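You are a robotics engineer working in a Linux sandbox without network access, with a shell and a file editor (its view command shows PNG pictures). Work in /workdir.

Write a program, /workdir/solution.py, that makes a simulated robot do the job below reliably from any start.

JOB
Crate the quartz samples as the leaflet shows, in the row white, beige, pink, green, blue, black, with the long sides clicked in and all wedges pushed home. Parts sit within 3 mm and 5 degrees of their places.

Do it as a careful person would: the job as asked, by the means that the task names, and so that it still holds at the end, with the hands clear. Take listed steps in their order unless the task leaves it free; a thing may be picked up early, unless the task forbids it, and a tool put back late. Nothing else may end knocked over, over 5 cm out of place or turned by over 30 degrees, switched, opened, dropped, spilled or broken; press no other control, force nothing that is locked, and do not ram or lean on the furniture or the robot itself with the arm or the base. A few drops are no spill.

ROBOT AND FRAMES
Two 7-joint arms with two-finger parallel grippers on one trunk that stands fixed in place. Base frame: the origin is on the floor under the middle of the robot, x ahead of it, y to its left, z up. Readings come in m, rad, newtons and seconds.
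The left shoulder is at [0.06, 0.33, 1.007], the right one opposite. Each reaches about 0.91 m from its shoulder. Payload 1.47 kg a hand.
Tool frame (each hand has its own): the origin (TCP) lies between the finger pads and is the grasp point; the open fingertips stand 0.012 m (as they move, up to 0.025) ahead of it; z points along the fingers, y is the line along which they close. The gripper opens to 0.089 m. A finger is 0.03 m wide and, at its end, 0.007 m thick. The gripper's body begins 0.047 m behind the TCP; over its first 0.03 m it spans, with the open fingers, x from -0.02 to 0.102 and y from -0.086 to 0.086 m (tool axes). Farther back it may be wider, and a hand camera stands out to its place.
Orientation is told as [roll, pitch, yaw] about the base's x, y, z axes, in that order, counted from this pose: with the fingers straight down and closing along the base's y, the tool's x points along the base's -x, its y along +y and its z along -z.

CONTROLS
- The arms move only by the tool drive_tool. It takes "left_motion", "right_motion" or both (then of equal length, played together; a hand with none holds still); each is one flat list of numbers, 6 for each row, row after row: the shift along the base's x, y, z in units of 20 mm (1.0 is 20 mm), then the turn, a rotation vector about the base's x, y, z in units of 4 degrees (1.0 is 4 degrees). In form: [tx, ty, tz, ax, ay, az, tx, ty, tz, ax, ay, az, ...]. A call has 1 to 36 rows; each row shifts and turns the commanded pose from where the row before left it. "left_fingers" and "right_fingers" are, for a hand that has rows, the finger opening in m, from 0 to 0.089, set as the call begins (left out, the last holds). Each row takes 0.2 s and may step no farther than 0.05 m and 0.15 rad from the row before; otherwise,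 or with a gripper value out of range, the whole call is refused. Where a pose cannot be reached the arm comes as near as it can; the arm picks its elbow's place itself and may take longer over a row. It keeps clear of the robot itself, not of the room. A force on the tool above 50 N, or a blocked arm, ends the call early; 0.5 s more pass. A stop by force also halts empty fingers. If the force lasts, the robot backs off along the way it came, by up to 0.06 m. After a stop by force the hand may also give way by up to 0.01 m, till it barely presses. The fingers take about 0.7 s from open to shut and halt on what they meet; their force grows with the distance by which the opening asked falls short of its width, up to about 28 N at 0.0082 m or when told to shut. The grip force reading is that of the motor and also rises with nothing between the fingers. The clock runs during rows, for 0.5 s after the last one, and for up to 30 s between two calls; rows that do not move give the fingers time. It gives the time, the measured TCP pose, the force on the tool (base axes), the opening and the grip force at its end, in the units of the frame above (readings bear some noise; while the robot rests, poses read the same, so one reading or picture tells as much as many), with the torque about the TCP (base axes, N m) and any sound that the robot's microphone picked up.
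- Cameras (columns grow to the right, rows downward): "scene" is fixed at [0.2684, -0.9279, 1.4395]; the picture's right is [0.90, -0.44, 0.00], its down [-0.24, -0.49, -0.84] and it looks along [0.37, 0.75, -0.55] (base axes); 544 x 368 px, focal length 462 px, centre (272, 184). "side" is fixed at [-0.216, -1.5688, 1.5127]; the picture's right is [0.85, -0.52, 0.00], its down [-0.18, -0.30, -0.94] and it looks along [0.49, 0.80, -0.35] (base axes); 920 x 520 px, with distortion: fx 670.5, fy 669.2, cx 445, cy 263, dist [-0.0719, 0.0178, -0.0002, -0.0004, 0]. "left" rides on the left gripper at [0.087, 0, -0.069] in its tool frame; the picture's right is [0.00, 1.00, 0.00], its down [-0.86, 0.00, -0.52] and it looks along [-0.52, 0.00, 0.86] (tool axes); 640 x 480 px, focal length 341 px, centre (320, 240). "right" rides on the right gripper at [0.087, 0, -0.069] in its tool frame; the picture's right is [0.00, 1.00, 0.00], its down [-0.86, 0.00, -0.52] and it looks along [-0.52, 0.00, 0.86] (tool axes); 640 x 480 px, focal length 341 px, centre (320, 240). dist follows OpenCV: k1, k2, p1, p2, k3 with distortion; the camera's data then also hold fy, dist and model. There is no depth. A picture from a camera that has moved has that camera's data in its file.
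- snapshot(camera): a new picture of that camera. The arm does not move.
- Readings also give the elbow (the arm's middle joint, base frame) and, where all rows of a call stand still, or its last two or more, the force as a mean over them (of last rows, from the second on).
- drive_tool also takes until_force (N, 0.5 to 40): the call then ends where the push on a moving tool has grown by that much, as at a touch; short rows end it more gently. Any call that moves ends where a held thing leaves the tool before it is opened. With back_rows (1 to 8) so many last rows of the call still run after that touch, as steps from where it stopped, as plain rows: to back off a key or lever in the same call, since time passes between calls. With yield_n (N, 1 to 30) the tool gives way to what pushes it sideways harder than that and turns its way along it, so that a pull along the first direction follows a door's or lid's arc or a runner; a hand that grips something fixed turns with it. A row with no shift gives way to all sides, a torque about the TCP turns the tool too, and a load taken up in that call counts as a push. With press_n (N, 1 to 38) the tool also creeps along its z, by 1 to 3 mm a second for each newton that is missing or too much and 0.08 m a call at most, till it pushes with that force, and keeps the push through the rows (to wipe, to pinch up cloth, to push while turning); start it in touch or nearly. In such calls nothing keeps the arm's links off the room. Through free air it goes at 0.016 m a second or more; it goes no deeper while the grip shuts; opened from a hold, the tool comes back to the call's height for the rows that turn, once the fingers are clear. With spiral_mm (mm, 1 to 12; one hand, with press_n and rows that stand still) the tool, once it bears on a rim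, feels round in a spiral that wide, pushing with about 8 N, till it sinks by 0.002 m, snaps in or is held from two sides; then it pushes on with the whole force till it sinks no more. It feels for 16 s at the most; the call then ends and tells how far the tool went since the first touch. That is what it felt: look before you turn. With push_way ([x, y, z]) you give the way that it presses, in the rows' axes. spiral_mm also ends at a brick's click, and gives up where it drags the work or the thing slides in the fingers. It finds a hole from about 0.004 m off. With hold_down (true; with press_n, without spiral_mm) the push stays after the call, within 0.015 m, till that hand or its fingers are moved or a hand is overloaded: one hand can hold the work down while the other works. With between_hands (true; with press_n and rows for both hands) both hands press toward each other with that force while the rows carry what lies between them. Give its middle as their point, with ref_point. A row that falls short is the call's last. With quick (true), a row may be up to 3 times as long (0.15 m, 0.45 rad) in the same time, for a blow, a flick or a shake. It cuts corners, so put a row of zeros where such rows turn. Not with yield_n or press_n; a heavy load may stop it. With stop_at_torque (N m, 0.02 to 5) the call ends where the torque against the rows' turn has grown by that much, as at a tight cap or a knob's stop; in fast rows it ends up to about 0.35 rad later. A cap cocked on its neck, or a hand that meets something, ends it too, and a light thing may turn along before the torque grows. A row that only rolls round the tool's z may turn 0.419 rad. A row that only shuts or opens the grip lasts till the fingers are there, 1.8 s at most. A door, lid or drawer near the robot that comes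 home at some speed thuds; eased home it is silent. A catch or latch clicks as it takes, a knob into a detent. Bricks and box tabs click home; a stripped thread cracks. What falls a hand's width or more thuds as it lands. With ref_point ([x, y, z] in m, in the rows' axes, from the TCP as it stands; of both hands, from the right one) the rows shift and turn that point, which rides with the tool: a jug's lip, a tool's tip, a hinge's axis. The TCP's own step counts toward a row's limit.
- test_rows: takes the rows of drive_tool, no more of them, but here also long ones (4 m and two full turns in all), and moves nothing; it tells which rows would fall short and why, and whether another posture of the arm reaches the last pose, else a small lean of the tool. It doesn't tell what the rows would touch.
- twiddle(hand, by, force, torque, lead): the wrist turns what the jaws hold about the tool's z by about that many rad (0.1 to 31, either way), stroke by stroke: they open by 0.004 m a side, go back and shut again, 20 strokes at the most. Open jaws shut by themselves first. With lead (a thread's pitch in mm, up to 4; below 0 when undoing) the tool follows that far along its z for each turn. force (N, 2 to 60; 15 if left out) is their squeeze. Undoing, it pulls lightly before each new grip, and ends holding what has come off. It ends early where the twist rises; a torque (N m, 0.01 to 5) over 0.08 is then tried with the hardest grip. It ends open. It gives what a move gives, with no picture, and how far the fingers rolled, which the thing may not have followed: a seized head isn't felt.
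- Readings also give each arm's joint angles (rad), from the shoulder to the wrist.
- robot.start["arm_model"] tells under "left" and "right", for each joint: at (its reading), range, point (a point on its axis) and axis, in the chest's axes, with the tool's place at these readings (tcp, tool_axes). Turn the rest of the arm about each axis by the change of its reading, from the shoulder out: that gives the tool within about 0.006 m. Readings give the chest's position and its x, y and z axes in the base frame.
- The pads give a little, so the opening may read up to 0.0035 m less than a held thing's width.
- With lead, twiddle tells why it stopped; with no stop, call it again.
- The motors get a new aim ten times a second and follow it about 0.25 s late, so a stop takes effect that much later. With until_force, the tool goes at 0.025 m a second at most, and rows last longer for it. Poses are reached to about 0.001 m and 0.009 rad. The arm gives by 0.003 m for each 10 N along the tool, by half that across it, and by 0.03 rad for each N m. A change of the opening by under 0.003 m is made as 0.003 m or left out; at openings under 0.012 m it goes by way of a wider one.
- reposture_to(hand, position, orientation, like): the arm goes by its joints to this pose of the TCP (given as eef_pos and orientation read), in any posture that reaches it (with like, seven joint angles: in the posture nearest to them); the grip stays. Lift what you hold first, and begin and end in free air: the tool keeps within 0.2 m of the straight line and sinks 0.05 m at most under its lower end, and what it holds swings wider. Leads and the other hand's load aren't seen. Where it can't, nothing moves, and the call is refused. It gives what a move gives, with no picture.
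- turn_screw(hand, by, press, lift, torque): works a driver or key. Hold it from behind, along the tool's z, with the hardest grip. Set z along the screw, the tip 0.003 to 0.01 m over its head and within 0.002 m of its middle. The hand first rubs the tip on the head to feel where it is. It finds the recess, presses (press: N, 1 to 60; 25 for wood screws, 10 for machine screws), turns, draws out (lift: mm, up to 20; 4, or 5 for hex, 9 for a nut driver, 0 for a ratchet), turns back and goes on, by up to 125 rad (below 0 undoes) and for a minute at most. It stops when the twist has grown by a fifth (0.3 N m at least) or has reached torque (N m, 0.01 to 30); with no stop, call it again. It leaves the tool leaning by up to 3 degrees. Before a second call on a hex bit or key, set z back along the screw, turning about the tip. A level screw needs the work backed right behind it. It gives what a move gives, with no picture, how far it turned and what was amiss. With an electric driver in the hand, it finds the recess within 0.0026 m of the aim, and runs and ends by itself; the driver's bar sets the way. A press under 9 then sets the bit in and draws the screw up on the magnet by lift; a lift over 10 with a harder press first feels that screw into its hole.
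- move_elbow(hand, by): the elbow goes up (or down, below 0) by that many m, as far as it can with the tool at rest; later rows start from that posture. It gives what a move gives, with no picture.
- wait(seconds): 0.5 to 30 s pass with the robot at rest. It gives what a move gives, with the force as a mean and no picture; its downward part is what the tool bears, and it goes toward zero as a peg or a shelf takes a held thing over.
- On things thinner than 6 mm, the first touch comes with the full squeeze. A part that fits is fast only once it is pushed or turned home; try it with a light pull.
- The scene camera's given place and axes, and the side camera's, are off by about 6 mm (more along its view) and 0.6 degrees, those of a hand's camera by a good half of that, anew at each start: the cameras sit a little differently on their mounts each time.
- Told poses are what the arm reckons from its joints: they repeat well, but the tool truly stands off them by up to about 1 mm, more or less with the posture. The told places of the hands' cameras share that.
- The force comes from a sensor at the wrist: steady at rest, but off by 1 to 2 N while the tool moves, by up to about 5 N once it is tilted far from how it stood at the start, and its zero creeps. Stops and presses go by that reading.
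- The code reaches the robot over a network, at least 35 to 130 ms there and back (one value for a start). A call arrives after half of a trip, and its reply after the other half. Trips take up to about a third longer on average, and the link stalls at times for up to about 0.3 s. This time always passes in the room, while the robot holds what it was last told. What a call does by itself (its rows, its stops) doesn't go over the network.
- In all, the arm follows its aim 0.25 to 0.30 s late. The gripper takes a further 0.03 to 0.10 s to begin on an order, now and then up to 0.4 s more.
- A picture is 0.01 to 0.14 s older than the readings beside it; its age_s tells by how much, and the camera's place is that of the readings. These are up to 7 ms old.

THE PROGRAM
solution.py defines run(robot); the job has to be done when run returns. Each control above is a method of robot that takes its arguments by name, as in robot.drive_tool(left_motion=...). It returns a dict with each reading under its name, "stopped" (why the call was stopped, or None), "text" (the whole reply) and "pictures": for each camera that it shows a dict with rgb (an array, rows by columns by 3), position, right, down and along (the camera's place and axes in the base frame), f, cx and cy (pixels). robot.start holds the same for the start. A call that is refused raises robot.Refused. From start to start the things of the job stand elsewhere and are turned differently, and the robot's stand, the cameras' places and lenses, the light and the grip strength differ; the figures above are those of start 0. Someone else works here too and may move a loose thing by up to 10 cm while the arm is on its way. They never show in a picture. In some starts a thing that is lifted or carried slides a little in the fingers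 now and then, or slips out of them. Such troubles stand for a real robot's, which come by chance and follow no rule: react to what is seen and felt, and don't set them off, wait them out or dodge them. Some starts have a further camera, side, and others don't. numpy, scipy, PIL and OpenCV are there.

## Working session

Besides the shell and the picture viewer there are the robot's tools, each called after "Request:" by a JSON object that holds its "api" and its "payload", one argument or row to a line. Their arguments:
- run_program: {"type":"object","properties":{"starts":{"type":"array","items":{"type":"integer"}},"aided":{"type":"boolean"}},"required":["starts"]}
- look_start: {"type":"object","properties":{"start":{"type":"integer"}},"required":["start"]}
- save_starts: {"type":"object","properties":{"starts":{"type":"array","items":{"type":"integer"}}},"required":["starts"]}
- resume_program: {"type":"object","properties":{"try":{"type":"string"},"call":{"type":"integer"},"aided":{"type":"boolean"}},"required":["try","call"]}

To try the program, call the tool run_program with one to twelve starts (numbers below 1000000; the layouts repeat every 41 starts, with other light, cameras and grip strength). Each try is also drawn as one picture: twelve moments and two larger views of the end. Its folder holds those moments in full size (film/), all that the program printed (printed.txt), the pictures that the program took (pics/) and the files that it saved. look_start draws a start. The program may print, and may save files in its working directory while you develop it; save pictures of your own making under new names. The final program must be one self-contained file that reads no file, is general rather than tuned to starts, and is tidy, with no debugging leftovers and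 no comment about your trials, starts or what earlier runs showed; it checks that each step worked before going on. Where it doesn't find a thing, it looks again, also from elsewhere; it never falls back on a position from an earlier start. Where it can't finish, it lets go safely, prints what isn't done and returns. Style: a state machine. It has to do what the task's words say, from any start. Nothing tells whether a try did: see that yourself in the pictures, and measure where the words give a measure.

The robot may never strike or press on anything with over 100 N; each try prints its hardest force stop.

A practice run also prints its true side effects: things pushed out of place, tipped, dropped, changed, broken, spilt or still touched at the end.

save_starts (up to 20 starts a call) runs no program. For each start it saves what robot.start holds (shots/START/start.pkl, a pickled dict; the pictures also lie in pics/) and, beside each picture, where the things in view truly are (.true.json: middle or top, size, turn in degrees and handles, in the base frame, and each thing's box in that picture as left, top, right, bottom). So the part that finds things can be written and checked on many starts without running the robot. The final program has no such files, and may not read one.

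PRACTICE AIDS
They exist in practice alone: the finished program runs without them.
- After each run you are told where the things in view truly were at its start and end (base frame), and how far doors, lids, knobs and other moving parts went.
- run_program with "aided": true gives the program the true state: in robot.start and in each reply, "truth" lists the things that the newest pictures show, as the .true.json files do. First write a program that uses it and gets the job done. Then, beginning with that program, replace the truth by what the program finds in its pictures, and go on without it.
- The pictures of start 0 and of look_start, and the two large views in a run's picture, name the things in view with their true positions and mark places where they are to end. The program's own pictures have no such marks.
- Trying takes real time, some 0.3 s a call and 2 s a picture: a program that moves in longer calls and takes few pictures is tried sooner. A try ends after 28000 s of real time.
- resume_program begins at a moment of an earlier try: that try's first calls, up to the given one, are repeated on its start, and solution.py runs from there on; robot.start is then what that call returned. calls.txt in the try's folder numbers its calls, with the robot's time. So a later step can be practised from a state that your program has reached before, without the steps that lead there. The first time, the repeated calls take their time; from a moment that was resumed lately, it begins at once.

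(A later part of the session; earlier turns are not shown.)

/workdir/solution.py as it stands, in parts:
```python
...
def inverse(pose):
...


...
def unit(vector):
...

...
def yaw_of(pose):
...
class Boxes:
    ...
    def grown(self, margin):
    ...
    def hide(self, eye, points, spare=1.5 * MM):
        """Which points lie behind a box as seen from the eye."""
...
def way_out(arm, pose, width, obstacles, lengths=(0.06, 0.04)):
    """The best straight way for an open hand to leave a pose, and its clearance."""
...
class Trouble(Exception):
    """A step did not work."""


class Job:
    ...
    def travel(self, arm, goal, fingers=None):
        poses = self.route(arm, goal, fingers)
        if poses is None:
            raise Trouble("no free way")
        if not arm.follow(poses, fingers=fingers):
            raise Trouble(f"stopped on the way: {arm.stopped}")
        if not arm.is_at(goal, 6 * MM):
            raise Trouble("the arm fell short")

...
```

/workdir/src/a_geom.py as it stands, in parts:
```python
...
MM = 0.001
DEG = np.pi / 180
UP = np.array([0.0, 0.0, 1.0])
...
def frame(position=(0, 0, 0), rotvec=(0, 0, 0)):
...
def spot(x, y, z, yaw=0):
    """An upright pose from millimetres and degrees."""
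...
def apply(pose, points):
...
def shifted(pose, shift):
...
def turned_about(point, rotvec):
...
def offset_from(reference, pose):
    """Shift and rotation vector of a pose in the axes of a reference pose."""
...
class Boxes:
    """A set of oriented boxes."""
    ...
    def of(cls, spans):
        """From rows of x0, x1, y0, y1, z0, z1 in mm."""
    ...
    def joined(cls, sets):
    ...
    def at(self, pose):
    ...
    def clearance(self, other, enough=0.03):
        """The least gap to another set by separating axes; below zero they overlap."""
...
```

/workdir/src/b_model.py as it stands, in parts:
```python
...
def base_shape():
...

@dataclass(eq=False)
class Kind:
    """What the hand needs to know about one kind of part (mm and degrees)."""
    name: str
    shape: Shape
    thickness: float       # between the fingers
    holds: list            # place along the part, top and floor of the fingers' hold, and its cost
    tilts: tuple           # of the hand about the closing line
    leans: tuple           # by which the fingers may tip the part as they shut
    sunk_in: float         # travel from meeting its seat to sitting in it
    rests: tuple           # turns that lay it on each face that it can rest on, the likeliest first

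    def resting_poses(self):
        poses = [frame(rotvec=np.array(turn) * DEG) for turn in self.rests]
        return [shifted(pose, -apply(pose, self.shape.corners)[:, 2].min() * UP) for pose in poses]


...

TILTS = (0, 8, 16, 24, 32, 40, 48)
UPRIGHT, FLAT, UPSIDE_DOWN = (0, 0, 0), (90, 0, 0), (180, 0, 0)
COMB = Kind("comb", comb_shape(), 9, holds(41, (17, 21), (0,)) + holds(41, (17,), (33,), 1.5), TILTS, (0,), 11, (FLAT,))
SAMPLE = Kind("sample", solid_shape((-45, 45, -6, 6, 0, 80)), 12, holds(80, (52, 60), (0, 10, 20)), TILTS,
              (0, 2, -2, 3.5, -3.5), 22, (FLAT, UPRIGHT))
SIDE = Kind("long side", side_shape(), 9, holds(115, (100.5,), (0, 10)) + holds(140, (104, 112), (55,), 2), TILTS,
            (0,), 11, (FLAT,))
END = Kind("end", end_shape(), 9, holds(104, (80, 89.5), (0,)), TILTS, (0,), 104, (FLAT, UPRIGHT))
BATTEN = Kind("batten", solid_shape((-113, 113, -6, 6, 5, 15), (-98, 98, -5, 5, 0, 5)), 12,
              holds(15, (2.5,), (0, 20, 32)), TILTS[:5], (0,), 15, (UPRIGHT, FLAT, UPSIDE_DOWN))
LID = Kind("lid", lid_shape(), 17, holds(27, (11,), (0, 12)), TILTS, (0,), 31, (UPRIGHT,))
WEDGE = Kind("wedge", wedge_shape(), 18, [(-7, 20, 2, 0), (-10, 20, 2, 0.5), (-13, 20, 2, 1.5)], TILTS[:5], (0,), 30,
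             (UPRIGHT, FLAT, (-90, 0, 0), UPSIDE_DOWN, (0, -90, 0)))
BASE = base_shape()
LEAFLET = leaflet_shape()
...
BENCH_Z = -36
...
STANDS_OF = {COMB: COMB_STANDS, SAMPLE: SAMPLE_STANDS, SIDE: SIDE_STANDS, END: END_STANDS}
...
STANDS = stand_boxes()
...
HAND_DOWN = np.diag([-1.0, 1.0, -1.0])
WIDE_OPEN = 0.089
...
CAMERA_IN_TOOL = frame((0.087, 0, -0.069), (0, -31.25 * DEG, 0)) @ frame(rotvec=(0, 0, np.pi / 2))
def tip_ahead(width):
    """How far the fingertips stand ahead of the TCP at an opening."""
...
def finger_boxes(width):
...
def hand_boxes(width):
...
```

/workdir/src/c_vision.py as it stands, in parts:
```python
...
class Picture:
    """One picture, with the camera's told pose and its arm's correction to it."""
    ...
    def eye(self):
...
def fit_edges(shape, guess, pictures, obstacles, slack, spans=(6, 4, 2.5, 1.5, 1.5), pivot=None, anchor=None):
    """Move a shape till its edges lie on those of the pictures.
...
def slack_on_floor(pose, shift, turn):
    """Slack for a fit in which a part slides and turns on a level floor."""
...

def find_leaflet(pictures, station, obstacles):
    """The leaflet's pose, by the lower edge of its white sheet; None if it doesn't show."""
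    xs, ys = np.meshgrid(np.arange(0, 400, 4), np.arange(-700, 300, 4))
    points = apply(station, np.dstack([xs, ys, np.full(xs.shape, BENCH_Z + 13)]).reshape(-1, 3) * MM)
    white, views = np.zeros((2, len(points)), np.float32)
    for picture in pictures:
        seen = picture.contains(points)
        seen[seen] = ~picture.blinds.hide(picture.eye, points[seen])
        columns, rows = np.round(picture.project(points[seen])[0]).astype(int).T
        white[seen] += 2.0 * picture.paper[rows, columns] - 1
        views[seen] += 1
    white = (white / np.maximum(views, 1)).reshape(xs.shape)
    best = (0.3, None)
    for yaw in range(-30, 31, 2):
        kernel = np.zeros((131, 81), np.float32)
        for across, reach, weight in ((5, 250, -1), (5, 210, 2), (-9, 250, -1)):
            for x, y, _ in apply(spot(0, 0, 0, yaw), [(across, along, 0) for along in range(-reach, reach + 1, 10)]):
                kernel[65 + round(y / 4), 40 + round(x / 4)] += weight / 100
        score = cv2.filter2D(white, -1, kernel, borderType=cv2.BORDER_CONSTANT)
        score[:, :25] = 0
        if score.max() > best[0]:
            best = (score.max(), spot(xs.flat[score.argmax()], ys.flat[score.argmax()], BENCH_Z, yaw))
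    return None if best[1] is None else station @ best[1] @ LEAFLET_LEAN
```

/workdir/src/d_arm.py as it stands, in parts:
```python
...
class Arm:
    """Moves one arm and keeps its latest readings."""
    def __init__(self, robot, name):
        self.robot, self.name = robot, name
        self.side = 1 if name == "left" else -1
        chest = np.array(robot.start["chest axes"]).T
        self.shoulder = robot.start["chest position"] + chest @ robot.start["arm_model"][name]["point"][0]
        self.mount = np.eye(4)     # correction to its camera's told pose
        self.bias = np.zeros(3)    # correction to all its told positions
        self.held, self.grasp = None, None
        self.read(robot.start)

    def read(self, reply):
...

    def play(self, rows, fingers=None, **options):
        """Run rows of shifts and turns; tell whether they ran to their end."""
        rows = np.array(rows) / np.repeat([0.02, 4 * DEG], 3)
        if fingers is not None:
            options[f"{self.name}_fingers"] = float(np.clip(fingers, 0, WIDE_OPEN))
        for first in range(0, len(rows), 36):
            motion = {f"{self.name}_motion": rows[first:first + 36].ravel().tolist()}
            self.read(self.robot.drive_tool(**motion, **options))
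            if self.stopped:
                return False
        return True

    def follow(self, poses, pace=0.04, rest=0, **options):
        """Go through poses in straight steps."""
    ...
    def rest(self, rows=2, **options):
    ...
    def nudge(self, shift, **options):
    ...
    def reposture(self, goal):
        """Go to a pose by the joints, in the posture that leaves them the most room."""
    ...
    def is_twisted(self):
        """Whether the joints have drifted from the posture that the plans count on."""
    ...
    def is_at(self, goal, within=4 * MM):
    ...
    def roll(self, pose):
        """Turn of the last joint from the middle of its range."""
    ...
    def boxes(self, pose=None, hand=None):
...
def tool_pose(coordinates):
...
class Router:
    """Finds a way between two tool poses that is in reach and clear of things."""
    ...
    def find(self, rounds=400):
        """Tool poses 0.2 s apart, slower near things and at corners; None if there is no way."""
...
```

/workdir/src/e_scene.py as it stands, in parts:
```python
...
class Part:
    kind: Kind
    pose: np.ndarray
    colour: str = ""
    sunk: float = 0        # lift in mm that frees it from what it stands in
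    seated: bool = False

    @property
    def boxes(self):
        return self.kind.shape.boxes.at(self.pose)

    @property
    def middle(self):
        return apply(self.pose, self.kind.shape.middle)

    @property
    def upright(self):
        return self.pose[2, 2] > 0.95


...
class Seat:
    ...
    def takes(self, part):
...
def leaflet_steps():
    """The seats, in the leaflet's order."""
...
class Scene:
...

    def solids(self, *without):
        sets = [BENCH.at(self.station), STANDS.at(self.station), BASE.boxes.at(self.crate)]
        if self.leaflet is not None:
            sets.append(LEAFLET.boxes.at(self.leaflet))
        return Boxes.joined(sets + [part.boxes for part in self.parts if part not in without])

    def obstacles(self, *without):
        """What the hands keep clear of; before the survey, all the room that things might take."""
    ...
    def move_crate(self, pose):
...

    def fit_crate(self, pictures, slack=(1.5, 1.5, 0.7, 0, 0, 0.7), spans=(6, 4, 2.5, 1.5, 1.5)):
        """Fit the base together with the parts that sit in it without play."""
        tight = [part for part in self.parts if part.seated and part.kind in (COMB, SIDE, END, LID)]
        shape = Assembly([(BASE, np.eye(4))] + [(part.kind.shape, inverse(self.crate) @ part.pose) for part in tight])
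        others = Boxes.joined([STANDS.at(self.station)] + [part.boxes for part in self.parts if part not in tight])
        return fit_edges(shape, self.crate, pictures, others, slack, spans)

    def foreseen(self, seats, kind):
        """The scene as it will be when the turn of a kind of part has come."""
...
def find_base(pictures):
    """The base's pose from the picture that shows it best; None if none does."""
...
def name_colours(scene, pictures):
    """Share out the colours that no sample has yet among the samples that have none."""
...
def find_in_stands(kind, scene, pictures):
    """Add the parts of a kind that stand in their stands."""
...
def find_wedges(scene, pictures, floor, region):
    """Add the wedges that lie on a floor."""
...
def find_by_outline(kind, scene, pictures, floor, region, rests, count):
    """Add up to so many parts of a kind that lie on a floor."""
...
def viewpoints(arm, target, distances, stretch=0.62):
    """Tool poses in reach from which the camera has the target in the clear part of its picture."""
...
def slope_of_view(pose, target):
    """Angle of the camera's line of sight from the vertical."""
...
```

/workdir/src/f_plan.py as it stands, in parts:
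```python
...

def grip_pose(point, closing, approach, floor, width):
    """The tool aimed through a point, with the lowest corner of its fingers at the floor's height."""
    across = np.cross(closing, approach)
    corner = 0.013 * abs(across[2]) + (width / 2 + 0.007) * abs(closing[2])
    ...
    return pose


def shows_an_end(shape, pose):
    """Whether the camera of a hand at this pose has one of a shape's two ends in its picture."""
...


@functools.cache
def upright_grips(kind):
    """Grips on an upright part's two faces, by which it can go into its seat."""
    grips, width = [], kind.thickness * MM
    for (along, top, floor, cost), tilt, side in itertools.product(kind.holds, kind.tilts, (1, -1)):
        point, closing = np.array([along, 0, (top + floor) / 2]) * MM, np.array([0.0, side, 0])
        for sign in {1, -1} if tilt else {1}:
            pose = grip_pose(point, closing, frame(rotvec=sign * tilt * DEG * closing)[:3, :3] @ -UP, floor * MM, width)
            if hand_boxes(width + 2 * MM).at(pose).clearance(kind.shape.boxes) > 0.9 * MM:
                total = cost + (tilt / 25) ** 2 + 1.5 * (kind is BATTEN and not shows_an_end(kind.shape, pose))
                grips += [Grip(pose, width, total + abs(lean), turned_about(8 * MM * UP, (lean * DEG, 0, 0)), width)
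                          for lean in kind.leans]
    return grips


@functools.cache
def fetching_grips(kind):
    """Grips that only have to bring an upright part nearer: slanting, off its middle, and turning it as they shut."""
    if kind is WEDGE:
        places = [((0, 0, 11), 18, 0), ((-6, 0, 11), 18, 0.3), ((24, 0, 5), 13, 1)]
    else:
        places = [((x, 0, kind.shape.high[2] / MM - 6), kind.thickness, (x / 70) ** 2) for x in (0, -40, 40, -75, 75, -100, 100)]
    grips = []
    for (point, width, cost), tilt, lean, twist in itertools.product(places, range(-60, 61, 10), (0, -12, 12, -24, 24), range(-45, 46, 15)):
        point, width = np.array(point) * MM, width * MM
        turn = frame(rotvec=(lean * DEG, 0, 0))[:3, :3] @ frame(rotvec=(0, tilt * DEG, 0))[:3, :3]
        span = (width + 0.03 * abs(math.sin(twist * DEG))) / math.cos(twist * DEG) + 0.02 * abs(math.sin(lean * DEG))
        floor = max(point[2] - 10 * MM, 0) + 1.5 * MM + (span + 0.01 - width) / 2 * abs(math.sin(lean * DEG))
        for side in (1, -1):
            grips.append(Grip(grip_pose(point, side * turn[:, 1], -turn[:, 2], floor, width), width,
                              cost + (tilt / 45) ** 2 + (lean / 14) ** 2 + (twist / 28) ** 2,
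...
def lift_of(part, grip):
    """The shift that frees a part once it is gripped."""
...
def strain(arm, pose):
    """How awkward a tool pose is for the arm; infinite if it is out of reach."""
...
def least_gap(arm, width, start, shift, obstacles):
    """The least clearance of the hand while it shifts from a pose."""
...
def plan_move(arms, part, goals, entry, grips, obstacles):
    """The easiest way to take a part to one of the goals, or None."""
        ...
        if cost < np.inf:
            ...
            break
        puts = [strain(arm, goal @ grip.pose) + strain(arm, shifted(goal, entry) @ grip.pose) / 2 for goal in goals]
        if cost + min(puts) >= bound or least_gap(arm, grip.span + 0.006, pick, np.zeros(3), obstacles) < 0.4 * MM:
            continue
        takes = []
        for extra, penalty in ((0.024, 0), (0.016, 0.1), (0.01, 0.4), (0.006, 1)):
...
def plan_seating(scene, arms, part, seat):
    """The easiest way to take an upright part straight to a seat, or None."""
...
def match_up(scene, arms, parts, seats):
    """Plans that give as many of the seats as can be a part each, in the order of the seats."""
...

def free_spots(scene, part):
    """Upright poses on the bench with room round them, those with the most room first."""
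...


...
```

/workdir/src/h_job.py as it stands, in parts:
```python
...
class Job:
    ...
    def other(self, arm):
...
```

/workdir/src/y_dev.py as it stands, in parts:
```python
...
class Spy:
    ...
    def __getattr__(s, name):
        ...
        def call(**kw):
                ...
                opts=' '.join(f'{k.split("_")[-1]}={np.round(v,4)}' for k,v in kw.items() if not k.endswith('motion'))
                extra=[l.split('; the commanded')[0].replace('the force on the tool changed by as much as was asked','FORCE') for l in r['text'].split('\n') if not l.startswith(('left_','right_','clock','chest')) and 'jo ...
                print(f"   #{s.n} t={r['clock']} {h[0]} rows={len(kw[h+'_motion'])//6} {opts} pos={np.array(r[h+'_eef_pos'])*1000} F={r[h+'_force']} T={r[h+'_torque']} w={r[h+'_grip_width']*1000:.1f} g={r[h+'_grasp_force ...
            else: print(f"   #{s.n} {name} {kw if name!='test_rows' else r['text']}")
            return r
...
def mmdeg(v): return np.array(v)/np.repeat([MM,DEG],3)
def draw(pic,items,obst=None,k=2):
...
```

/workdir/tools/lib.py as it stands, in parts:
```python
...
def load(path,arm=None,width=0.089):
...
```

```bash
cd /workdir && python3 - <<'EOF'
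p='src/f_plan.py'; s=open(p).read()
i=s.index("def grip_pose"); j=s.index("def shows_an_end")
s=s[:i]+'''def grip_pose(place, top, floor, turn, width):
    """The tool, turned from straight down, with what its pads cover between floor and top centred over a place."""
    pose = np.eye(4)
    pose[:3, :3] = turn[:3, :3] @ HAND_DOWN
    tip = tip_ahead(width)
    lowest = apply(pose, [(x, y, tip) for x in (-0.013, 0.013) for y in (-width / 2 - 0.007, width / 2 + 0.007)])[:, 2].min()
    pad = apply(pose, [(x * MM, 0, tip - z * MM) for x in range(-13, 14, 2) for z in range(0, 38, 2)])
    covering = pad[pad[:, 2] <= max(lowest + top - floor, pad[:, 2].min())]
    return shifted(pose, np.r_[place - covering.mean(0)[:2], floor - lowest])


'''+s[j:]
i=s.index("@functools.cache\ndef upright_grips"); j=s.index("@dataclass\nclass Plan")
s=s[:i]+'''@functools.cache
def upright_grips(kind):
    """Grips on an upright part's two faces, by which it can go into its seat."""
    grips, width = [], kind.thickness * MM
    for (along, top, floor, cost), tilt, yaw in itertools.product(kind.holds, range(-48, 49, 8), (0, 180)):
        pose = grip_pose((along * MM, 0), top * MM, floor * MM, frame(rotvec=(0, tilt * DEG, 0)) @ spot(0, 0, 0, yaw), width)
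        if abs(tilt) <= kind.tilt and hand_boxes(width + 2 * MM).at(pose).clearance(kind.shape.boxes) > 0.9 * MM:
            cost += (tilt / 25) ** 2 + 1.5 * (kind is BATTEN and not shows_an_end(kind.shape, pose))
            grips += [Grip(pose, width, cost + abs(lean), turned_about(8 * MM * UP, (lean * DEG, 0, 0)), width)
                      for lean in kind.leans]
    return grips


@functools.cache
def fetching_grips(kind):
    """Grips that only have to bring an upright part nearer: slanting, off its middle, and turning it as they shut."""
    grips = []
    for (x, y, top, floor, heading, width, cost), tilt, lean, twist in itertools.product(
            FETCHING_HOLDS[kind], range(-60, 61, 10), (0, -12, 12, -24, 24), range(-45, 46, 15)):
        span = (width + 30 * abs(math.sin(twist * DEG))) / math.cos(twist * DEG) + (top - floor) * abs(math.sin(lean * DEG))
        floor += (span + 10 - width) / 2 * abs(math.sin(lean * DEG))
        turn = spot(0, 0, 0, heading) @ frame(rotvec=(lean * DEG, 0, 0)) @ frame(rotvec=(0, tilt * DEG, 0))
        for yaw in (0, 180) if top - floor > 4 + width * abs(math.sin(lean * DEG)) and span < 80 else ():
            pose = grip_pose((x * MM, y * MM), top * MM, floor * MM, turn @ spot(0, 0, 0, yaw), width * MM)
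            grips.append(Grip(pose, width * MM, cost + (tilt / 45) ** 2 + (lean / 14) ** 2 + (twist / 28) ** 2,
                              turned_about(np.array([x, y, 0]) * MM, (0, 0, twist * DEG)), span * MM))
    return grips


'''+s[j:]
i=s.index("def free_spots")
s=s[:i]+'''def free_spots(scene, later, part):
    """Upright poses on the bench with room round them, now and later; the handiest first."""
    now, later = (Boxes.joined([STANDS.at(scene.station), BASE.boxes.at(scene.crate)]
                               + [other.boxes for other in when.parts if other is not part]) for when in (scene, later))
    now = Boxes.joined([now] + [LEAFLET.boxes.at(scene.leaflet) for _ in range(scene.leaflet is not None)])
    hand = Boxes.of([(-60, 60, -70, 70, 60, 300)])
    spots = []
    for x, y, yaw in itertools.product(range(-170, 131, 30), range(-480, 521, 25), range(0, 360, 45)):
        place = spot(x, y, BENCH_Z, yaw)
        pose = scene.station @ place
        if apply(place, part.kind.shape.corners)[:, 0].min() > -190 * MM and hand.at(pose).clearance(later) > 0:
            room = part.kind.shape.boxes.at(pose).clearance(now, 0.04)
            if room > 0.018:
                spots.append((0.1 * np.hypot(x + 40, y) * MM - room, len(spots), pose))
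    return [pose for _, _, pose in sorted(spots)]


def plan_fetching(scene, later, arms, part, seat):
    """A way to move an upright part to a spot from which it can later go to its seat with ease, or None."""
    if not part.upright or part.kind not in FETCHING_HOLDS:
        return None
    spots = free_spots(scene, later, part)
    later = replace(later, parts=[other for other in later.parts if other is not part])
    plans = []
    for _ in range(6):
        plan = plan_move(arms, part, spots, 0.012 * UP, fetching_grips(part.kind), scene.obstacles(part))
        if plan is None:
            break
        onward = plan_seating(later, arms, replace(part, pose=plan.goal), seat)
        if onward:
            plans.append(replace(plan, cost=plan.cost + onward.cost))
            if onward.cost < AWKWARD / 2:
                break
        spots = [pose for pose in spots if np.linalg.norm(offset_from(plan.goal, pose) * np.repeat([1, 0.2], 3)) > 0.1]
    return min(plans, key=lambda plan: plan.cost, default=None)

'''
s=s.replace('''@dataclass
class Grip:''','''AWKWARD = 4.5              # a plan that costs more is better split in two


@dataclass
class Grip:''')
s=s.replace('''        puts = [strain(arm, goal @ grip.pose) + strain(arm, shifted(goal, entry) @ grip.pose) / 2 for goal in goals]
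        if cost + min(puts) >= bound or least_gap(arm, grip.span + 0.006, pick, np.zeros(3), obstacles) < 0.4 * MM:
            continue
''','''        if least_gap(arm, grip.span + 0.006, pick, np.zeros(3), obstacles) < 0.4 * MM:
            continue
        puts = [strain(arm, goal @ grip.pose) + strain(arm, shifted(goal, entry) @ grip.pose) / 2 + rank / len(goals) * (len(goals) > 2)
                for rank, goal in enumerate(goals)]
        if cost + min(puts, default=np.inf) >= bound:
            continue
''')
open(p,'w').write(s)
p='src/b_model.py'; s=open(p).read()
s=s.replace("    tilts: tuple           # of the hand about the closing line\n","    tilt: float            # of the hand about the closing line, at the most\n")
s=s.replace("TILTS = (0, 8, 16, 24, 32, 40, 48)\n","").replace("TILTS[:5]","32").replace("TILTS","48")
s=s.replace("[(-7, 20, 2, 0), (-10, 20, 2, 0.5), (-13, 20, 2, 1.5)]","[(x, 20, floor, cost + (floor > 2)) for x, cost in ((-7, 0), (-10, 0.5), (-13, 1.5)) for floor in (2, 8)]")
s=s.replace("BASE = base_shape()",'''# Holds that serve to bring a part nearer: x, y, top, floor, heading of the closing line, width, cost.
FETCHING_HOLDS = {
    BATTEN: [(x, 0, 15, floor, 0, 12, (x / 70) ** 2 + (floor > 2)) for x in (0, -40, 40, -75, 75, -100, 100) for floor in (1.5, 7)],
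    LID: [(x, 0, 27, 10.5, 0, 17, (x / 25) ** 2) for x in (0, -25, 25)],
    WEDGE: [(0, 0, 20, 1.5, 0, 18, 0), (-7, 0, 20, 1.5, 0, 18, 0.5), (0, 0, 20, 7.5, 0, 18, 0.5),
            (22, 0, 9.5, 1.5, 0, 13, 1), (0, 0, 20, 11, 90, 22, 0.7), (15, 0, 6.5, 1.5, 90, 52, 1.5)]}
BASE = base_shape()''')
open(p,'w').write(s)
EOF
(python3 tools/t2.py 0 2 4 12 14 18 20 30 32 34 36 38 > /tmp/a.txt 2>&1 &) ; timeout 560 python3 tools/t2.py 1 3 5 7 11 17 19 29 33 35 37 > /tmp/b.txt 2>&1; sleep 5; cat /tmp/a.txt /tmp/b.txt | grep -v '^ *$'
```

```text
0 [ 0.675 -0.03 ] batten 3.3 1.5 lid 0.8 wedge 0.5 0.9 
      FETCH [188.  62.] yaw-133 r=0.857 NONE 2s
      3s
2 [ 0.575 -0.03 ] batten 1.1 0.6 lid 0.0 wedge 0.4 2.4 
      FETCH [130.  47.] yaw23 r=0.717 r tilt20 lean0 tw0 x-5 c1.5 to [-170.  170.] -45 7s
      9s
4 [0.625 0.12 ] batten 0.6 
      FETCH [164. 113.] yaw-102 r=0.736 l tilt-20 lean11 tw-15 x4 c3.0 to [130. 195.] 180 3s
      lid 1.4 wedge 1.5 0.9 0.4 4s
12 [ 0.625 -0.03 ] batten 0.8 
      FETCH [219. 108.] yaw-66 r=0.823 l tilt41 lean9 tw15 x-47 c3.8 to [-20. 220.] 0 1s
      lid 0.1 wedge 2.7 0.4 3.5 3s
14 [ 0.675 -0.08 ] batten 2.2 
      FETCH [122. 104.] yaw-89 r=0.798 l tilt41 lean9 tw15 x-47 c7.6 to [130. 195.] 0 4s
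      lid 0.5 wedge 7.2 0.4 0.4 6s
18 [0.675 0.07 ] batten  
      FETCH [ 11. 167.] yaw-177 r=0.633 l tilt0 lean0 tw0 x0 c3.0 to [-50. 470.] 180 4s
      lid 2.3 wedge 2.0 0.4 0.4 
      FETCH [140. -55.] yaw94 r=0.818 r tilt-0 lean-50 tw0 x0 c5.3 to [-110.  195.] 135 2s
      8s
20 [0.625 0.12 ] batten 0.9 0.6 lid 1.4 wedge 0.4 0.4 
      FETCH [170.  -6.] yaw-101 r=0.766 l tilt0 lean30 tw0 x0 c3.0 to [-50. 470.] 180 2s
      3s
30 [0.675 0.02 ] batten 2.5 1.1 lid 1.4 wedge 0.4 0.4 
      FETCH [-80. 260.] yaw-111 r=0.538 l tilt-20 lean0 tw0 x5 c5.0 to [ 70. 245.] -135 21s
      23s
32 [0.675 0.02 ] batten 1.2 
      FETCH [150.  21.] yaw-83 r=0.818 l tilt31 lean10 tw30 x-44 c5.8 to [100. 245.] 0 6s
      lid 1.4 wedge 2.4 0.4 0.4 8s
1 [0.625 0.02 ] batten 0.6 
      FETCH [162. 161.] yaw67 r=0.742 l tilt31 lean-10 tw-15 x-4 c3.5 to [130. 170.] -45 2s
      lid 0.3 wedge 1.5 1.7 0.8 7s
3 [0.625 0.02 ] batten 0.6 
      FETCH [162.  57.] yaw-88 r=0.770 l tilt31 lean10 tw15 x-4 c3.7 to [130. 245.] 0 2s
      lid 0.3 wedge 1.5 0.4 0.4 3s
5 [0.575 0.07 ] batten 0.6 
      FETCH [227. 164.] yaw71 r=0.748 l tilt20 lean-11 tw-15 x-4 c2.4 to [-50. 245.] 180 1s
      lid 0.1 wedge 1.4 0.4 0.4 3s
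7 [0.575 0.02 ] batten 2.5 0.6 lid 0.0 wedge 0.8 0.4 
      FETCH [-209.  -31.] yaw-93 r=0.442 r tilt0 lean0 tw0 x-0 c1.8 to [-170.  145.] 0 2s
      4s
11 [0.625 0.12 ] batten 0.8 0.8 lid 1.4 wedge 3.8 3.6 0.4 2s
17 [ 0.625 -0.08 ] batten 2.2 1.0 lid 0.0 wedge 0.4 0.4 
      FETCH [188. 108.] yaw145 r=0.811 l tilt-50 lean0 tw0 x9 c3.8 to [-20. 220.] 180 3s
      4s
19 [ 0.675 -0.031] batten 1.2 
      FETCH [201.  86.] yaw-32 r=0.861 l tilt50 lean0 tw0 x-49 c6.1 to [-50. 470.] 0 8s
      lid 0.8 wedge 2.4 0.8 0.4 9s
29 [ 0.675 -0.03 ] batten 3.1 1.8 lid 0.8 wedge 1.1 0.4 
      FETCH [211.  67.] yaw-43 r=0.877 NONE 9s
      10s
33 [ 0.675 -0.08 ] batten 1.4 2.2 lid 0.5 wedge 5.6 0.4 1.3 2s
35 [ 0.575 -0.08 ] batten 0.8 0.7 lid 0.0 wedge 0.8 
      FETCH [-210.   28.] yaw95 r=0.413 r tilt0 lean10 tw0 x-0 c1.8 to [ -50. -330.] 45 7s
      FETCH [133. 122.] yaw-3 r=0.709 l tilt10 lean0 tw0 x-3 c2.2 to [100. 220.] -90 15s
      24s
37 [0.575 0.12 ] batten 0.6 1.1 lid 0.4 wedge 1.0 2.6 
      FETCH [-206.  -42.] yaw-95 r=0.399 r tilt0 lean0 tw15 x-0 c2.3 to [-170. -130.] 0 1s
      3s
```

```bash
cd /workdir && python3 - <<'EOF'
p='src/b_model.py'; s=open(p).read()
s=s.replace("(-7, 0, 20, 1.5, 0, 18, 0.5), (0, 0, 20, 7.5, 0, 18, 0.5),\n            (22, 0, 9.5, 1.5, 0, 13, 1),","(-6, 0, 20, 1.5, 0, 18, 0.5), (-12, 0, 20, 1.5, 0, 18, 2), (0, 0, 20, 7.5, 0, 18, 0.5),\n            (22, 0, 9.5, 1.5, 0, 13, 1), (32, 0, 9.5, 1.5, 0, 13, 2.5),")
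open(p,'w').write(s)
EOF
cat > src/h_job.py <<'EOF'

# --------------------------------------------------------------------------
# Moving about and looking
# --------------------------------------------------------------------------

class Trouble(Exception):
    """A step did not work."""


class Worker:
    """Both arms, their cameras, and the scene that they move in."""

    def __init__(self, robot):
        self.robot = robot
        self.arms = [Arm(robot, "left"), Arm(robot, "right")]
        self.scene = None

    def other(self, arm):
        return self.arms[self.arms[0] is arm]

    def picture(self, arm, data):
        blinds = [finger_boxes(arm.width).grown(2 * MM).at(arm.pose), self.other(arm).boxes()]
        return Picture(data, arm, Boxes.joined(blinds))

    def look(self, arm):
        return self.picture(arm, self.robot.snapshot(camera=arm.name)["pictures"][arm.name])

    def obstacles(self, arm):
        return Boxes.joined([self.scene.obstacles(arm.held), self.other(arm).boxes().grown(0.02)])

    def route(self, arm, goal, fingers=None, rounds=400):
        hand = [hand_boxes(round(width, 3)) for width in {arm.width, arm.width if fingers is None else fingers}]
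        if arm.held:
            hand.append(arm.held.kind.shape.boxes.at(inverse(arm.grasp)))
        return Router(arm, Boxes.joined(hand), self.obstacles(arm), arm.pose, goal).find(rounds)

    def travel(self, arm, goal, fingers=None):
        poses = self.route(arm, goal, fingers)
        if poses is None:
            raise Trouble("there is no free way")
        if not arm.follow(poses, fingers=fingers):
            raise Trouble(f"stopped on the way: {arm.stopped}")
        if not arm.is_at(goal, 6 * MM):
            raise Trouble("the arm fell short")

    def park(self, arm):
        if not arm.is_at(arm.parking, 0.03):
            self.travel(arm, arm.parking)
        if arm.is_twisted():
            arm.reposture(arm.parking)

    def take_turn(self, arm):
        """Get the other arm out of the way, and this one into a good posture."""
        self.park(self.other(arm))
        if arm.is_twisted():
            self.park(arm)

    def views(self, arm, target, distances):
        """Free tool poses from which the arm's camera sees a target, the steepest and easiest first."""
        obstacles, solids = self.obstacles(arm), self.scene.solids().grown(-2 * MM)
        views = [view for view in viewpoints(arm, target, distances)
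                 if arm.boxes(view, hand_boxes(WIDE_OPEN)).clearance(obstacles) > 0.012]
        return sorted(views, key=lambda view: slope_of_view(view, target) + 0.3 * abs(arm.roll(view))
                      + solids.hide((view @ CAMERA_IN_TOOL)[:3, 3], target[None], 0.02)[0])

    def look_at(self, target, distances, count=1, arm=None):
        """Pictures of a target from as different sides as the nearer arm can manage."""
        arm = arm or min(self.arms, key=lambda arm: np.linalg.norm(arm.shoulder - target))
        self.take_turn(arm)
        views = self.views(arm, target, distances)
        views = views[:1] + [view for view in views[1:] if slope_of_view(view, target) < 42 * DEG]
        chosen = views[:1]
        for _ in range(min(count, len(views)) - 1):
            chosen.append(max(views, key=lambda view: min(np.linalg.norm(view[:3, :3] - c[:3, :3]) for c in chosen)))
        pictures = []
        for view in sorted(chosen, key=lambda view: arm.roll(view) * np.sign(-arm.roll(arm.pose))):
            self.travel(arm, view, WIDE_OPEN)
            pictures.append(self.look(arm))
        return pictures

    def follow_crate(self, pictures):
        """Bring the crate's pose up to date, as far as the pictures show it."""
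        fit = self.scene.fit_crate(pictures)
        self.debug("crate", pictures, None, self.scene.crate, fit)  # DEV
        if fit.share > 0.5 and fit.count > 25:
            self.scene.move_crate(fit.pose)

    def refit(self, part, pictures, slack, spans=(10, 6, 4, 2.5, 1.5, 1.5), pivot=None):
        fit = fit_edges(part.kind.shape, part.pose, pictures, self.scene.solids(part), slack, spans, pivot)
        self.debug("part", pictures, part, part.pose, fit)  # DEV
        return fit

    def debug(self, *args):  # DEV
        pass  # DEV


# --------------------------------------------------------------------------
# The job, as a state machine: each state does its step and returns the next state
# --------------------------------------------------------------------------

SURVEY = [((-70, 160), (140, 130), (120, 430), (-70, 450)), ((-70, -140), (150, -130), (20, -430))]
TRIES = 6                  # for each seat


class Job(Worker):
    def __init__(self, robot):
        super().__init__(robot)
        self.seats = leaflet_steps()
        self.plan = None
        self.pictures = []
        self.troubles = 0

    def run(self, state=None):
        state = state or self.get_ready
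        while state:
            try:
                state = state()
            except (Trouble, self.robot.Refused) as trouble:
                print(f"Trouble in {state.__name__}: {trouble}")
                self.troubles += 1
                state = self.recover if self.troubles < 3 else None
        undone = [str(seat) for seat in self.seats if not seat.part]
        print("Not done: " + ", ".join(undone) if undone else "The samples are crated.")

    # ---- getting to know the bench

    def get_ready(self):
        station = find_base([self.picture(arm, self.robot.start["pictures"][arm.name]) for arm in self.arms])
        for arm in self.arms:
            arm.reposture(arm.parking)
        self.scene = Scene(station, station, [])
        return self.calibrate

    def calibrate(self):
        """Find how each camera sits on its mount, and make both arms agree on where the base is."""
        scene, stations = self.scene, []
        for arm, spots in zip(self.arms, SURVEY):
            pictures = self.look_at(scene.at(0, 0, 0), (0.23, 0.29), 5, arm)
            stations.append(calibrate(arm, pictures, scene.station, Boxes.of([])))
            if stations[-1] is None:
                raise Trouble("the base doesn't show well enough")
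            scene.station = scene.crate = stations[0]
            arm.shift_readings(stations[0][:3, 3] - stations[-1][:3, 3])
            for x, y in spots:
                pictures += self.look_at(scene.at(x, y, BENCH_Z), (0.36, 0.42), 1, arm)
            self.pictures += pictures
        return self.survey

    def survey(self):
        scene, pictures = self.scene, self.pictures
        scene.leaflet = find_leaflet(pictures, scene.station)
        for kind in STANDS_OF:
            find_in_stands(kind, scene, pictures)
        name_colours(scene, pictures)
        region = scene.region(0, 0, 0.32, 0.62)
        find_by_outline(LID, scene, pictures, scene.bench, region, LID.resting_poses(), 1)
        find_by_outline(BATTEN, scene, pictures, scene.bench, region, BATTEN.resting_poses()[:1], 2)
        find_wedges(scene, pictures, scene.bench, region)
        scene.surveyed, self.pictures = True, []
        return self.clear_the_way

    def clear_the_way(self):
        """Bring nearer now what would be out of reach, or hemmed in, once the crate stands."""
        for kind in FETCHING_HOLDS:
            later = self.scene.foreseen(self.seats, kind)
            seats = [seat for seat in self.seats if seat.kind is kind]
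            parts = [part for part in self.scene.parts if part.kind is kind]
            plans = [plan for plan in match_up(later, self.arms, parts, seats) if plan.cost < AWKWARD]
            parts = [part for part in parts if all(plan.part is not part for plan in plans)]
            for part, seat in zip(parts, [seat for seat in seats if all(plan.seat is not seat for plan in plans)]):
                self.plan = not part.fetched and plan_fetching(self.scene, later, self.arms, part, seat)
                if self.plan:
                    return self.approach
        return self.choose

    # ---- one part after the other

    def choose(self):
        """Plan the leaflet's next step."""
        waiting = [seat for seat in self.seats if not seat.part]
        if not waiting:
            return self.inspect
        seats = [seat for seat in waiting if (seat.kind, seat.colour) == (waiting[0].kind, waiting[0].colour)]
        parts = [part for part in self.scene.parts if not part.seated and seats[0].takes(part)]
        if not parts:
            return self.search
        plans = match_up(self.scene, self.arms, parts, seats)
        if plans:
            self.plan = plans[0]
            return self.approach
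        for part in parts:
            self.plan = plan_fetching(self.scene, self.scene, self.arms, part, seats[0])
            if self.plan:
                return self.approach
        raise Trouble(f"no way to bring the {seats[0]} to its place")

    def approach(self):
        """Bring the hand close to the part, and see exactly where it is."""
        plan = self.plan
        arm, part = plan.arm, plan.part
        self.take_turn(arm)
        self.travel(arm, shifted(plan.pick, plan.run_up), plan.opening)
        slack = (4, 2, 0.7, 0.5, 0, 2) if part.sunk else slack_on_floor(part.pose, 4, 4)
        fit = self.refit(part, [self.look(arm)], slack)
        if fit.share < 0.4 and fit.count > 12:
            self.scene.parts.remove(part)
            self.last_seen = part
            return self.search
        part.pose = fit.pose
        return self.grip

    def grip(self):
        plan = self.plan
        arm, part, pick = plan.arm, plan.part, plan.pick
        start = shifted(pick, plan.run_up)
        arm.follow([start, shifted(pick, 0.03 * unit(plan.run_up))], pace=0.015)
        if not arm.follow([pick], pace=0.005, until_force=4):
            arm.follow([start], pace=0.01)
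            raise Trouble(f"the fingers met something on their way to the {part.kind.name}")
        arm.rest(3, fingers=0)
        if not -4 * MM < arm.width - plan.grip.width < max(2 * MM, plan.grip.span - plan.grip.width):
            arm.rest(3, fingers=plan.opening)
            arm.follow([start], pace=0.01)
            raise Trouble(f"the fingers didn't shut on the {part.kind.name}")
        miss = offset_from(pick, arm.pose)
        arm.held, arm.grasp = part, plan.grip.pose @ frame(miss[:3] * (1, 0, 1), miss[3:] * (0, 1, 0))
        lift = lift_of(part, plan.grip)
        part.sunk, part.seated = 0, False
        if not arm.nudge(lift, pace=0.008):
            raise Trouble(f"stopped while lifting: {arm.stopped}")
        return self.carry

    def carry(self):
        """Bring the part before its place, and see how it sits in the hand and where the crate is."""
        plan = self.plan
        arm, part = plan.arm, plan.part
        self.travel(arm, shifted(plan.goal, plan.entry) @ arm.grasp)
        if not plan.seat:
            return self.put_down
        pictures = [self.look(arm)]
        part.pose = arm.pose @ inverse(arm.grasp)
        fit = self.refit(part, pictures, (4, 0.7, 4, 0.5, 4, 0.5), pivot=arm.grasp[:3, 3])
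        if fit.share > 0.4:
            part.pose, arm.grasp = fit.pose, inverse(fit.pose) @ arm.pose
        before = self.scene.crate
        self.follow_crate(pictures)
        plan.goal = self.scene.crate @ inverse(before) @ plan.goal
        return self.push_in if part.kind is WEDGE else self.lower

    def put_down(self):
        plan = self.plan
        plan.arm.nudge(-plan.entry - 2 * MM * UP, pace=0.004, until_force=3)
        plan.part.fetched = True
        self.let_go(plan.arm, plan.grip.span + 0.01)
        fit = self.refit(plan.part, [self.look(plan.arm)], slack_on_floor(plan.part.pose, 8, 15))
        plan.part.pose = fit.pose
        return self.choose if self.seats[0].part else self.clear_the_way

    def height(self):
        """How far the held part stands above its seat."""
        arm = self.plan.arm
        print("   at", np.round(offset_from(self.plan.goal, arm.pose @ inverse(arm.grasp)) / np.repeat([MM, DEG], 3), 1))  # DEV
        return (arm.pose @ inverse(arm.grasp))[2, 3] - self.plan.goal[2, 3]

    def lower(self):
        """Lower the part into its seat, feeling round for the opening where it bears on a rim."""
        plan = self.plan
        arm, kind = plan.arm, plan.part.kind
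        enough = (3.5 if kind is SIDE else 2) * MM
        arm.follow([shifted(plan.goal, plan.entry - 4 * MM * UP) @ arm.grasp], pace=0.01)
        for width in (3, 3, 5):
            arm.nudge(-(self.height() + 3 * MM) * UP, pace=0.005, until_force=5)
            if self.height() > enough:
                arm.rest(2, press_n=10, spiral_mm=width, push_way=[0, 0, -1])
            if self.height() <= enough:
                return self.click_in if kind is SIDE else self.release
        raise Trouble(f"the {plan.seat} doesn't go in")

    def click_in(self):
        arm = self.plan.arm
        for force in (16, 24, 31, 38):
            arm.rest(6, press_n=force, yield_n=2, push_way=[0, 0, -1])
            self.height()
            if "snap" in arm.text:
                arm.rest(4, press_n=2, yield_n=2, push_way=[0, 0, -1])
                self.height()
                return self.release
        raise Trouble(f"the {self.plan.seat} doesn't click in")

    def push_in(self):
        plan = self.plan
        arm, inward = plan.arm, plan.goal[:3, 0]
        arm.follow([shifted(plan.goal, -(WEDGE.sunk_in + 3) * MM * inward + 2.5 * MM * UP) @ arm.grasp], pace=0.01)
        self.height()
        arm.follow([shifted(plan.goal, -18 * MM * inward + 1 * MM * UP) @ arm.grasp], pace=0.003, until_force=6)
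        self.height()
        arm.follow([shifted(plan.goal, 2 * MM * inward + 0.7 * MM * UP) @ arm.grasp], pace=0.002, until_force=6)
        self.height()
        for force in (8, 14, 20):
            arm.rest(5, press_n=force, push_way=inward.tolist())
            self.height()
        arm.rest(4, press_n=1, push_way=inward.tolist())
        self.height()
        return self.release

    def let_go(self, arm, opening):
        """Open the fingers and back away from the part."""
        part = arm.held
        part.pose, arm.held = arm.pose @ inverse(arm.grasp), None
        arm.rest(3, fingers=opening)
        way = way_out(arm, arm.pose, opening, self.scene.obstacles(part))[0]
        arm.nudge(0.03 * UP if way is None else way, pace=0.012)

    def release(self):
        """Let the part go, and check that it sits in its place."""
        plan = self.plan
        arm, part, seat = plan.arm, plan.part, plan.seat
        self.let_go(arm, plan.grip.width + 0.006)
        part.pose, part.seated, seat.part = plan.goal, True, part
        pictures = [self.look(arm)]
        self.follow_crate(pictures)
        self.refit(part, pictures, (3, 2, 3, 2, 1, 2), (8, 5, 3, 2, 1.5, 1.5))
        return self.choose

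    def search(self):
        raise Trouble("search")

    def recover(self):
        return None

    def inspect(self):
        pictures = self.look_at(self.scene.at(0, 0, 113), (0.25, 0.3), 3)
        self.follow_crate(pictures)
        for seat in self.seats[-5:]:
            self.refit(seat.part, pictures, (3, 2, 3, 2, 1, 2), (8, 5, 3, 2, 1.5, 1.5))
        for arm in self.arms:
            self.park(arm)


def run(robot):
    Job(robot).run()
EOF
python3 - <<'EOF'
p='/workdir/src/d_arm.py'; s=open(p).read()
s=s.replace('''        self.held, self.grasp = None, None
''','''        self.parking = tool_pose([0.45, self.side * 0.5, 1.12, 0, -0.3, np.pi])
        self.held, self.grasp = None, None
''')
s=s.replace('''    def play(self''','''    def shift_readings(self, shift):
        self.bias, self.pose = self.bias + shift, shifted(self.pose, shift)

    def play(self''')
open(p,'w').write(s)
p='/workdir/src/e_scene.py'; s=open(p).read()
s=s.replace('''    seated: bool = False

''','''    seated: bool = False
    fetched: bool = False

''')
s=s.replace('''    def solids(self''','''    def region(self, x, y, half_depth, half_width):
        x, y, _ = self.at(x, y, 0)
        return max(x - half_depth, self.at(-290, 0, 0)[0]), x + half_depth, y - half_width, y + half_width

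    def solids(self''')
open(p,'w').write(s)
p='/workdir/src/c_vision.py'; s=open(p).read()
s=s.replace("def find_leaflet(pictures, station, obstacles)","def find_leaflet(pictures, station)")
open(p,'w').write(s)
p='/workdir/src/y_dev.py'; s=open(p).read()
s=s.replace('''            else: print(f"   #{s.n} {name} {kw if name!='test_rows' else r['text']}")''','''            elif name=='reposture_to': print(f"   #{s.n} t={r['clock']} reposture {kw['hand']} J={np.round(np.array(r[kw['hand']+'_joint angles'])/DEG).astype(int)} {r['stopped']}")
            elif name!='snapshot': print(f"   #{s.n} {name} {kw if name!='test_rows' else r['text']}")''')
s=s.replace("""extra=[l.split('; the commanded')[0].replace('the force on the tool changed by as much as was asked','FORCE') for l in r['text'].split('\\n') if not l.startswith(('left_','right_','clock','chest')) and 'joints allow' not in l]""","""extra=dict.fromkeys(l.split('; the commanded')[0].replace('the force on the tool changed by as much as was asked','FORCE').replace(' hand)',')') for l in r['text'].split('\\n') if not l.startswith(('left_','right_','clock','chest')) and 'joints allow' not in l)""")
s=s.replace(""" T={r[h+'_torque']}""","")
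s+='''
class Pk(pickle.Pickler):
    def persistent_id(s,o):
        if isinstance(o,Kind): return 'K'+o.name
        if isinstance(o,Spy): return 'robot'
class Upk(pickle.Unpickler):
    def persistent_load(s,i): return s.robot if i=='robot' else {k.name:k for k in (COMB,SAMPLE,SIDE,END,BATTEN,LID,WEDGE)}[i[1:]]
    def find_class(s,m,n): return globals()[n] if n in ('Arm','Scene','Part','Seat','Plan','Grip','Boxes') else super().find_class(m,n)
def freeze(o):
    import sys,types,io
    m=types.ModuleType('devmod'); sys.modules['devmod']=m
    for c in (Arm,Scene,Part,Seat,Plan,Grip,Boxes): c.__module__='devmod'; setattr(m,c.__name__,c)
    f=io.BytesIO(); Pk(f).dump(o); return f.getvalue()
def thaw(b,robot):
    import io
    u=Upk(io.BytesIO(b)); u.robot=robot; return u.load()
def desc(pl):
    g=pl.grip; z=g.pose[:3,2]
    return f"{pl.seat or 'fetch '+pl.part.kind.name}: {pl.arm.name} tilt{np.degrees(np.arctan2(z[0],-z[2])):.0f} lean{np.degrees(np.arcsin(z[1])):.0f} tw{yaw_of(g.nudge)/DEG:.0f} x{g.pose[0,3]*1000:.0f} z{g.pose[2,3]*1000:.0f} open{pl.opening*1000:.0f} cost{pl.cost:.1f}"
class DevJob(Job):
    STATES='get_ready calibrate survey clear_the_way choose approach grip carry put_down lower click_in push_in release search recover inspect'.split()
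    def __init__(s,robot):
        super().__init__(robot)
        for n in dir(Job):
            if n in s.STATES or n in getattr(Job,'MORE',()): setattr(s,n,s.wrap(n,getattr(s,n)))
    def wrap(s,n,f):
        def g():
            if n=='approach': print('=====',desc(s.plan),f'real {time.time()-s.robot.t0:.0f}')
            else: print('--',n)
            if n not in('get_ready','calibrate','survey'):
                d={k:v for k,v in s.__dict__.items() if not callable(v) and k not in('robot','pictures')}
                s.robot.states[s.robot.n]=(n,freeze(d))
            if n=='clear_the_way':
                for p in s.scene.parts:
                    if p.kind in FETCHING_HOLDS: print('     ',p.kind.name,np.round(p.pose[:3,3]*1000),round(yaw_of(p.pose)/DEG))
                print('     ',[p.colour for p in s.scene.parts if p.colour],'station',s.scene.station[:3,3]*1000)
            return f()
        g.__name__=n
        return g
    def debug(s,tag,pictures,part,guess,fit):
        print(f'   fit {tag}',mmdeg(offset_from(guess,fit.pose)).round(1),f'share {fit.share:.2f} n {fit.count} doubt',mmdeg(fit.doubt).round(1), *(['crate-station',mmdeg(offset_from(s.scene.station,fit.pose))[[0,1,2,5]].round(1)] if part is None else []))
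        if part is not None:
            cv2.imwrite(f'ov_{s.robot.n:03d}.jpg',draw(pictures[0],[(part.kind.shape,fit.pose)]+[(BASE,s.scene.crate,(255,0,0))],Boxes.joined([s.scene.solids(part).grown(-0.0003)])),[1,80])
def dev_run(robot,state=None,cls=None,first=None):
    spy=Spy(robot); spy.states={}; job=(cls or DevJob)(spy); st=None
    if state:
        spy.n,name,b=pickle.loads(zlib.decompress(base64.b64decode(state)))
        job.__dict__.update(thaw(b,spy))
        for a in job.arms: a.read(robot.start)
        st=getattr(job,first or name)
    try: job.run(st)
    finally: pickle.dump(spy.states,open('states.pkl','wb')); print('real',time.time()-spy.t0)
'''
open(p,'w').write(s)
EOF
cat > src/z_run.py <<'EOF'
def run(robot):
    dev_run(robot,globals().get('STATE'))
EOF
cat > tools/build.sh <<'EOF'
#!/bin/bash
# usage: build.sh [tail [run call]]
cd /workdir
if [ -z "$1" ]; then cat src/[a-x]_*.py | grep -v '# DEV$' | cat -s > solution.py
else cat src/[a-x]_*.py src/y_dev.py src/$1.py > solution.py; fi
if [ -n "$2" ]; then python3 - $2 $3 >> solution.py <<'PY'
import pickle,sys,zlib,base64
st=pickle.load(open(f'/workdir/runs/{sys.argv[1]}/states.pkl','rb')); n=int(sys.argv[2])
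print("STATE='"+base64.b64encode(zlib.compress(pickle.dumps((n,*st[n])))).decode()+"'")
print('resume at',n,st[n][0],file=sys.stderr)
PY
fi
python3 -c "import ast;ast.parse(open('/workdir/solution.py').read())"; wc -l solution.py
EOF
tools/build.sh z_run; python3 -m pyflakes solution.py 2>&1 | head
```

```text
1791 solution.py
python3.13: No module named pyflakes
```

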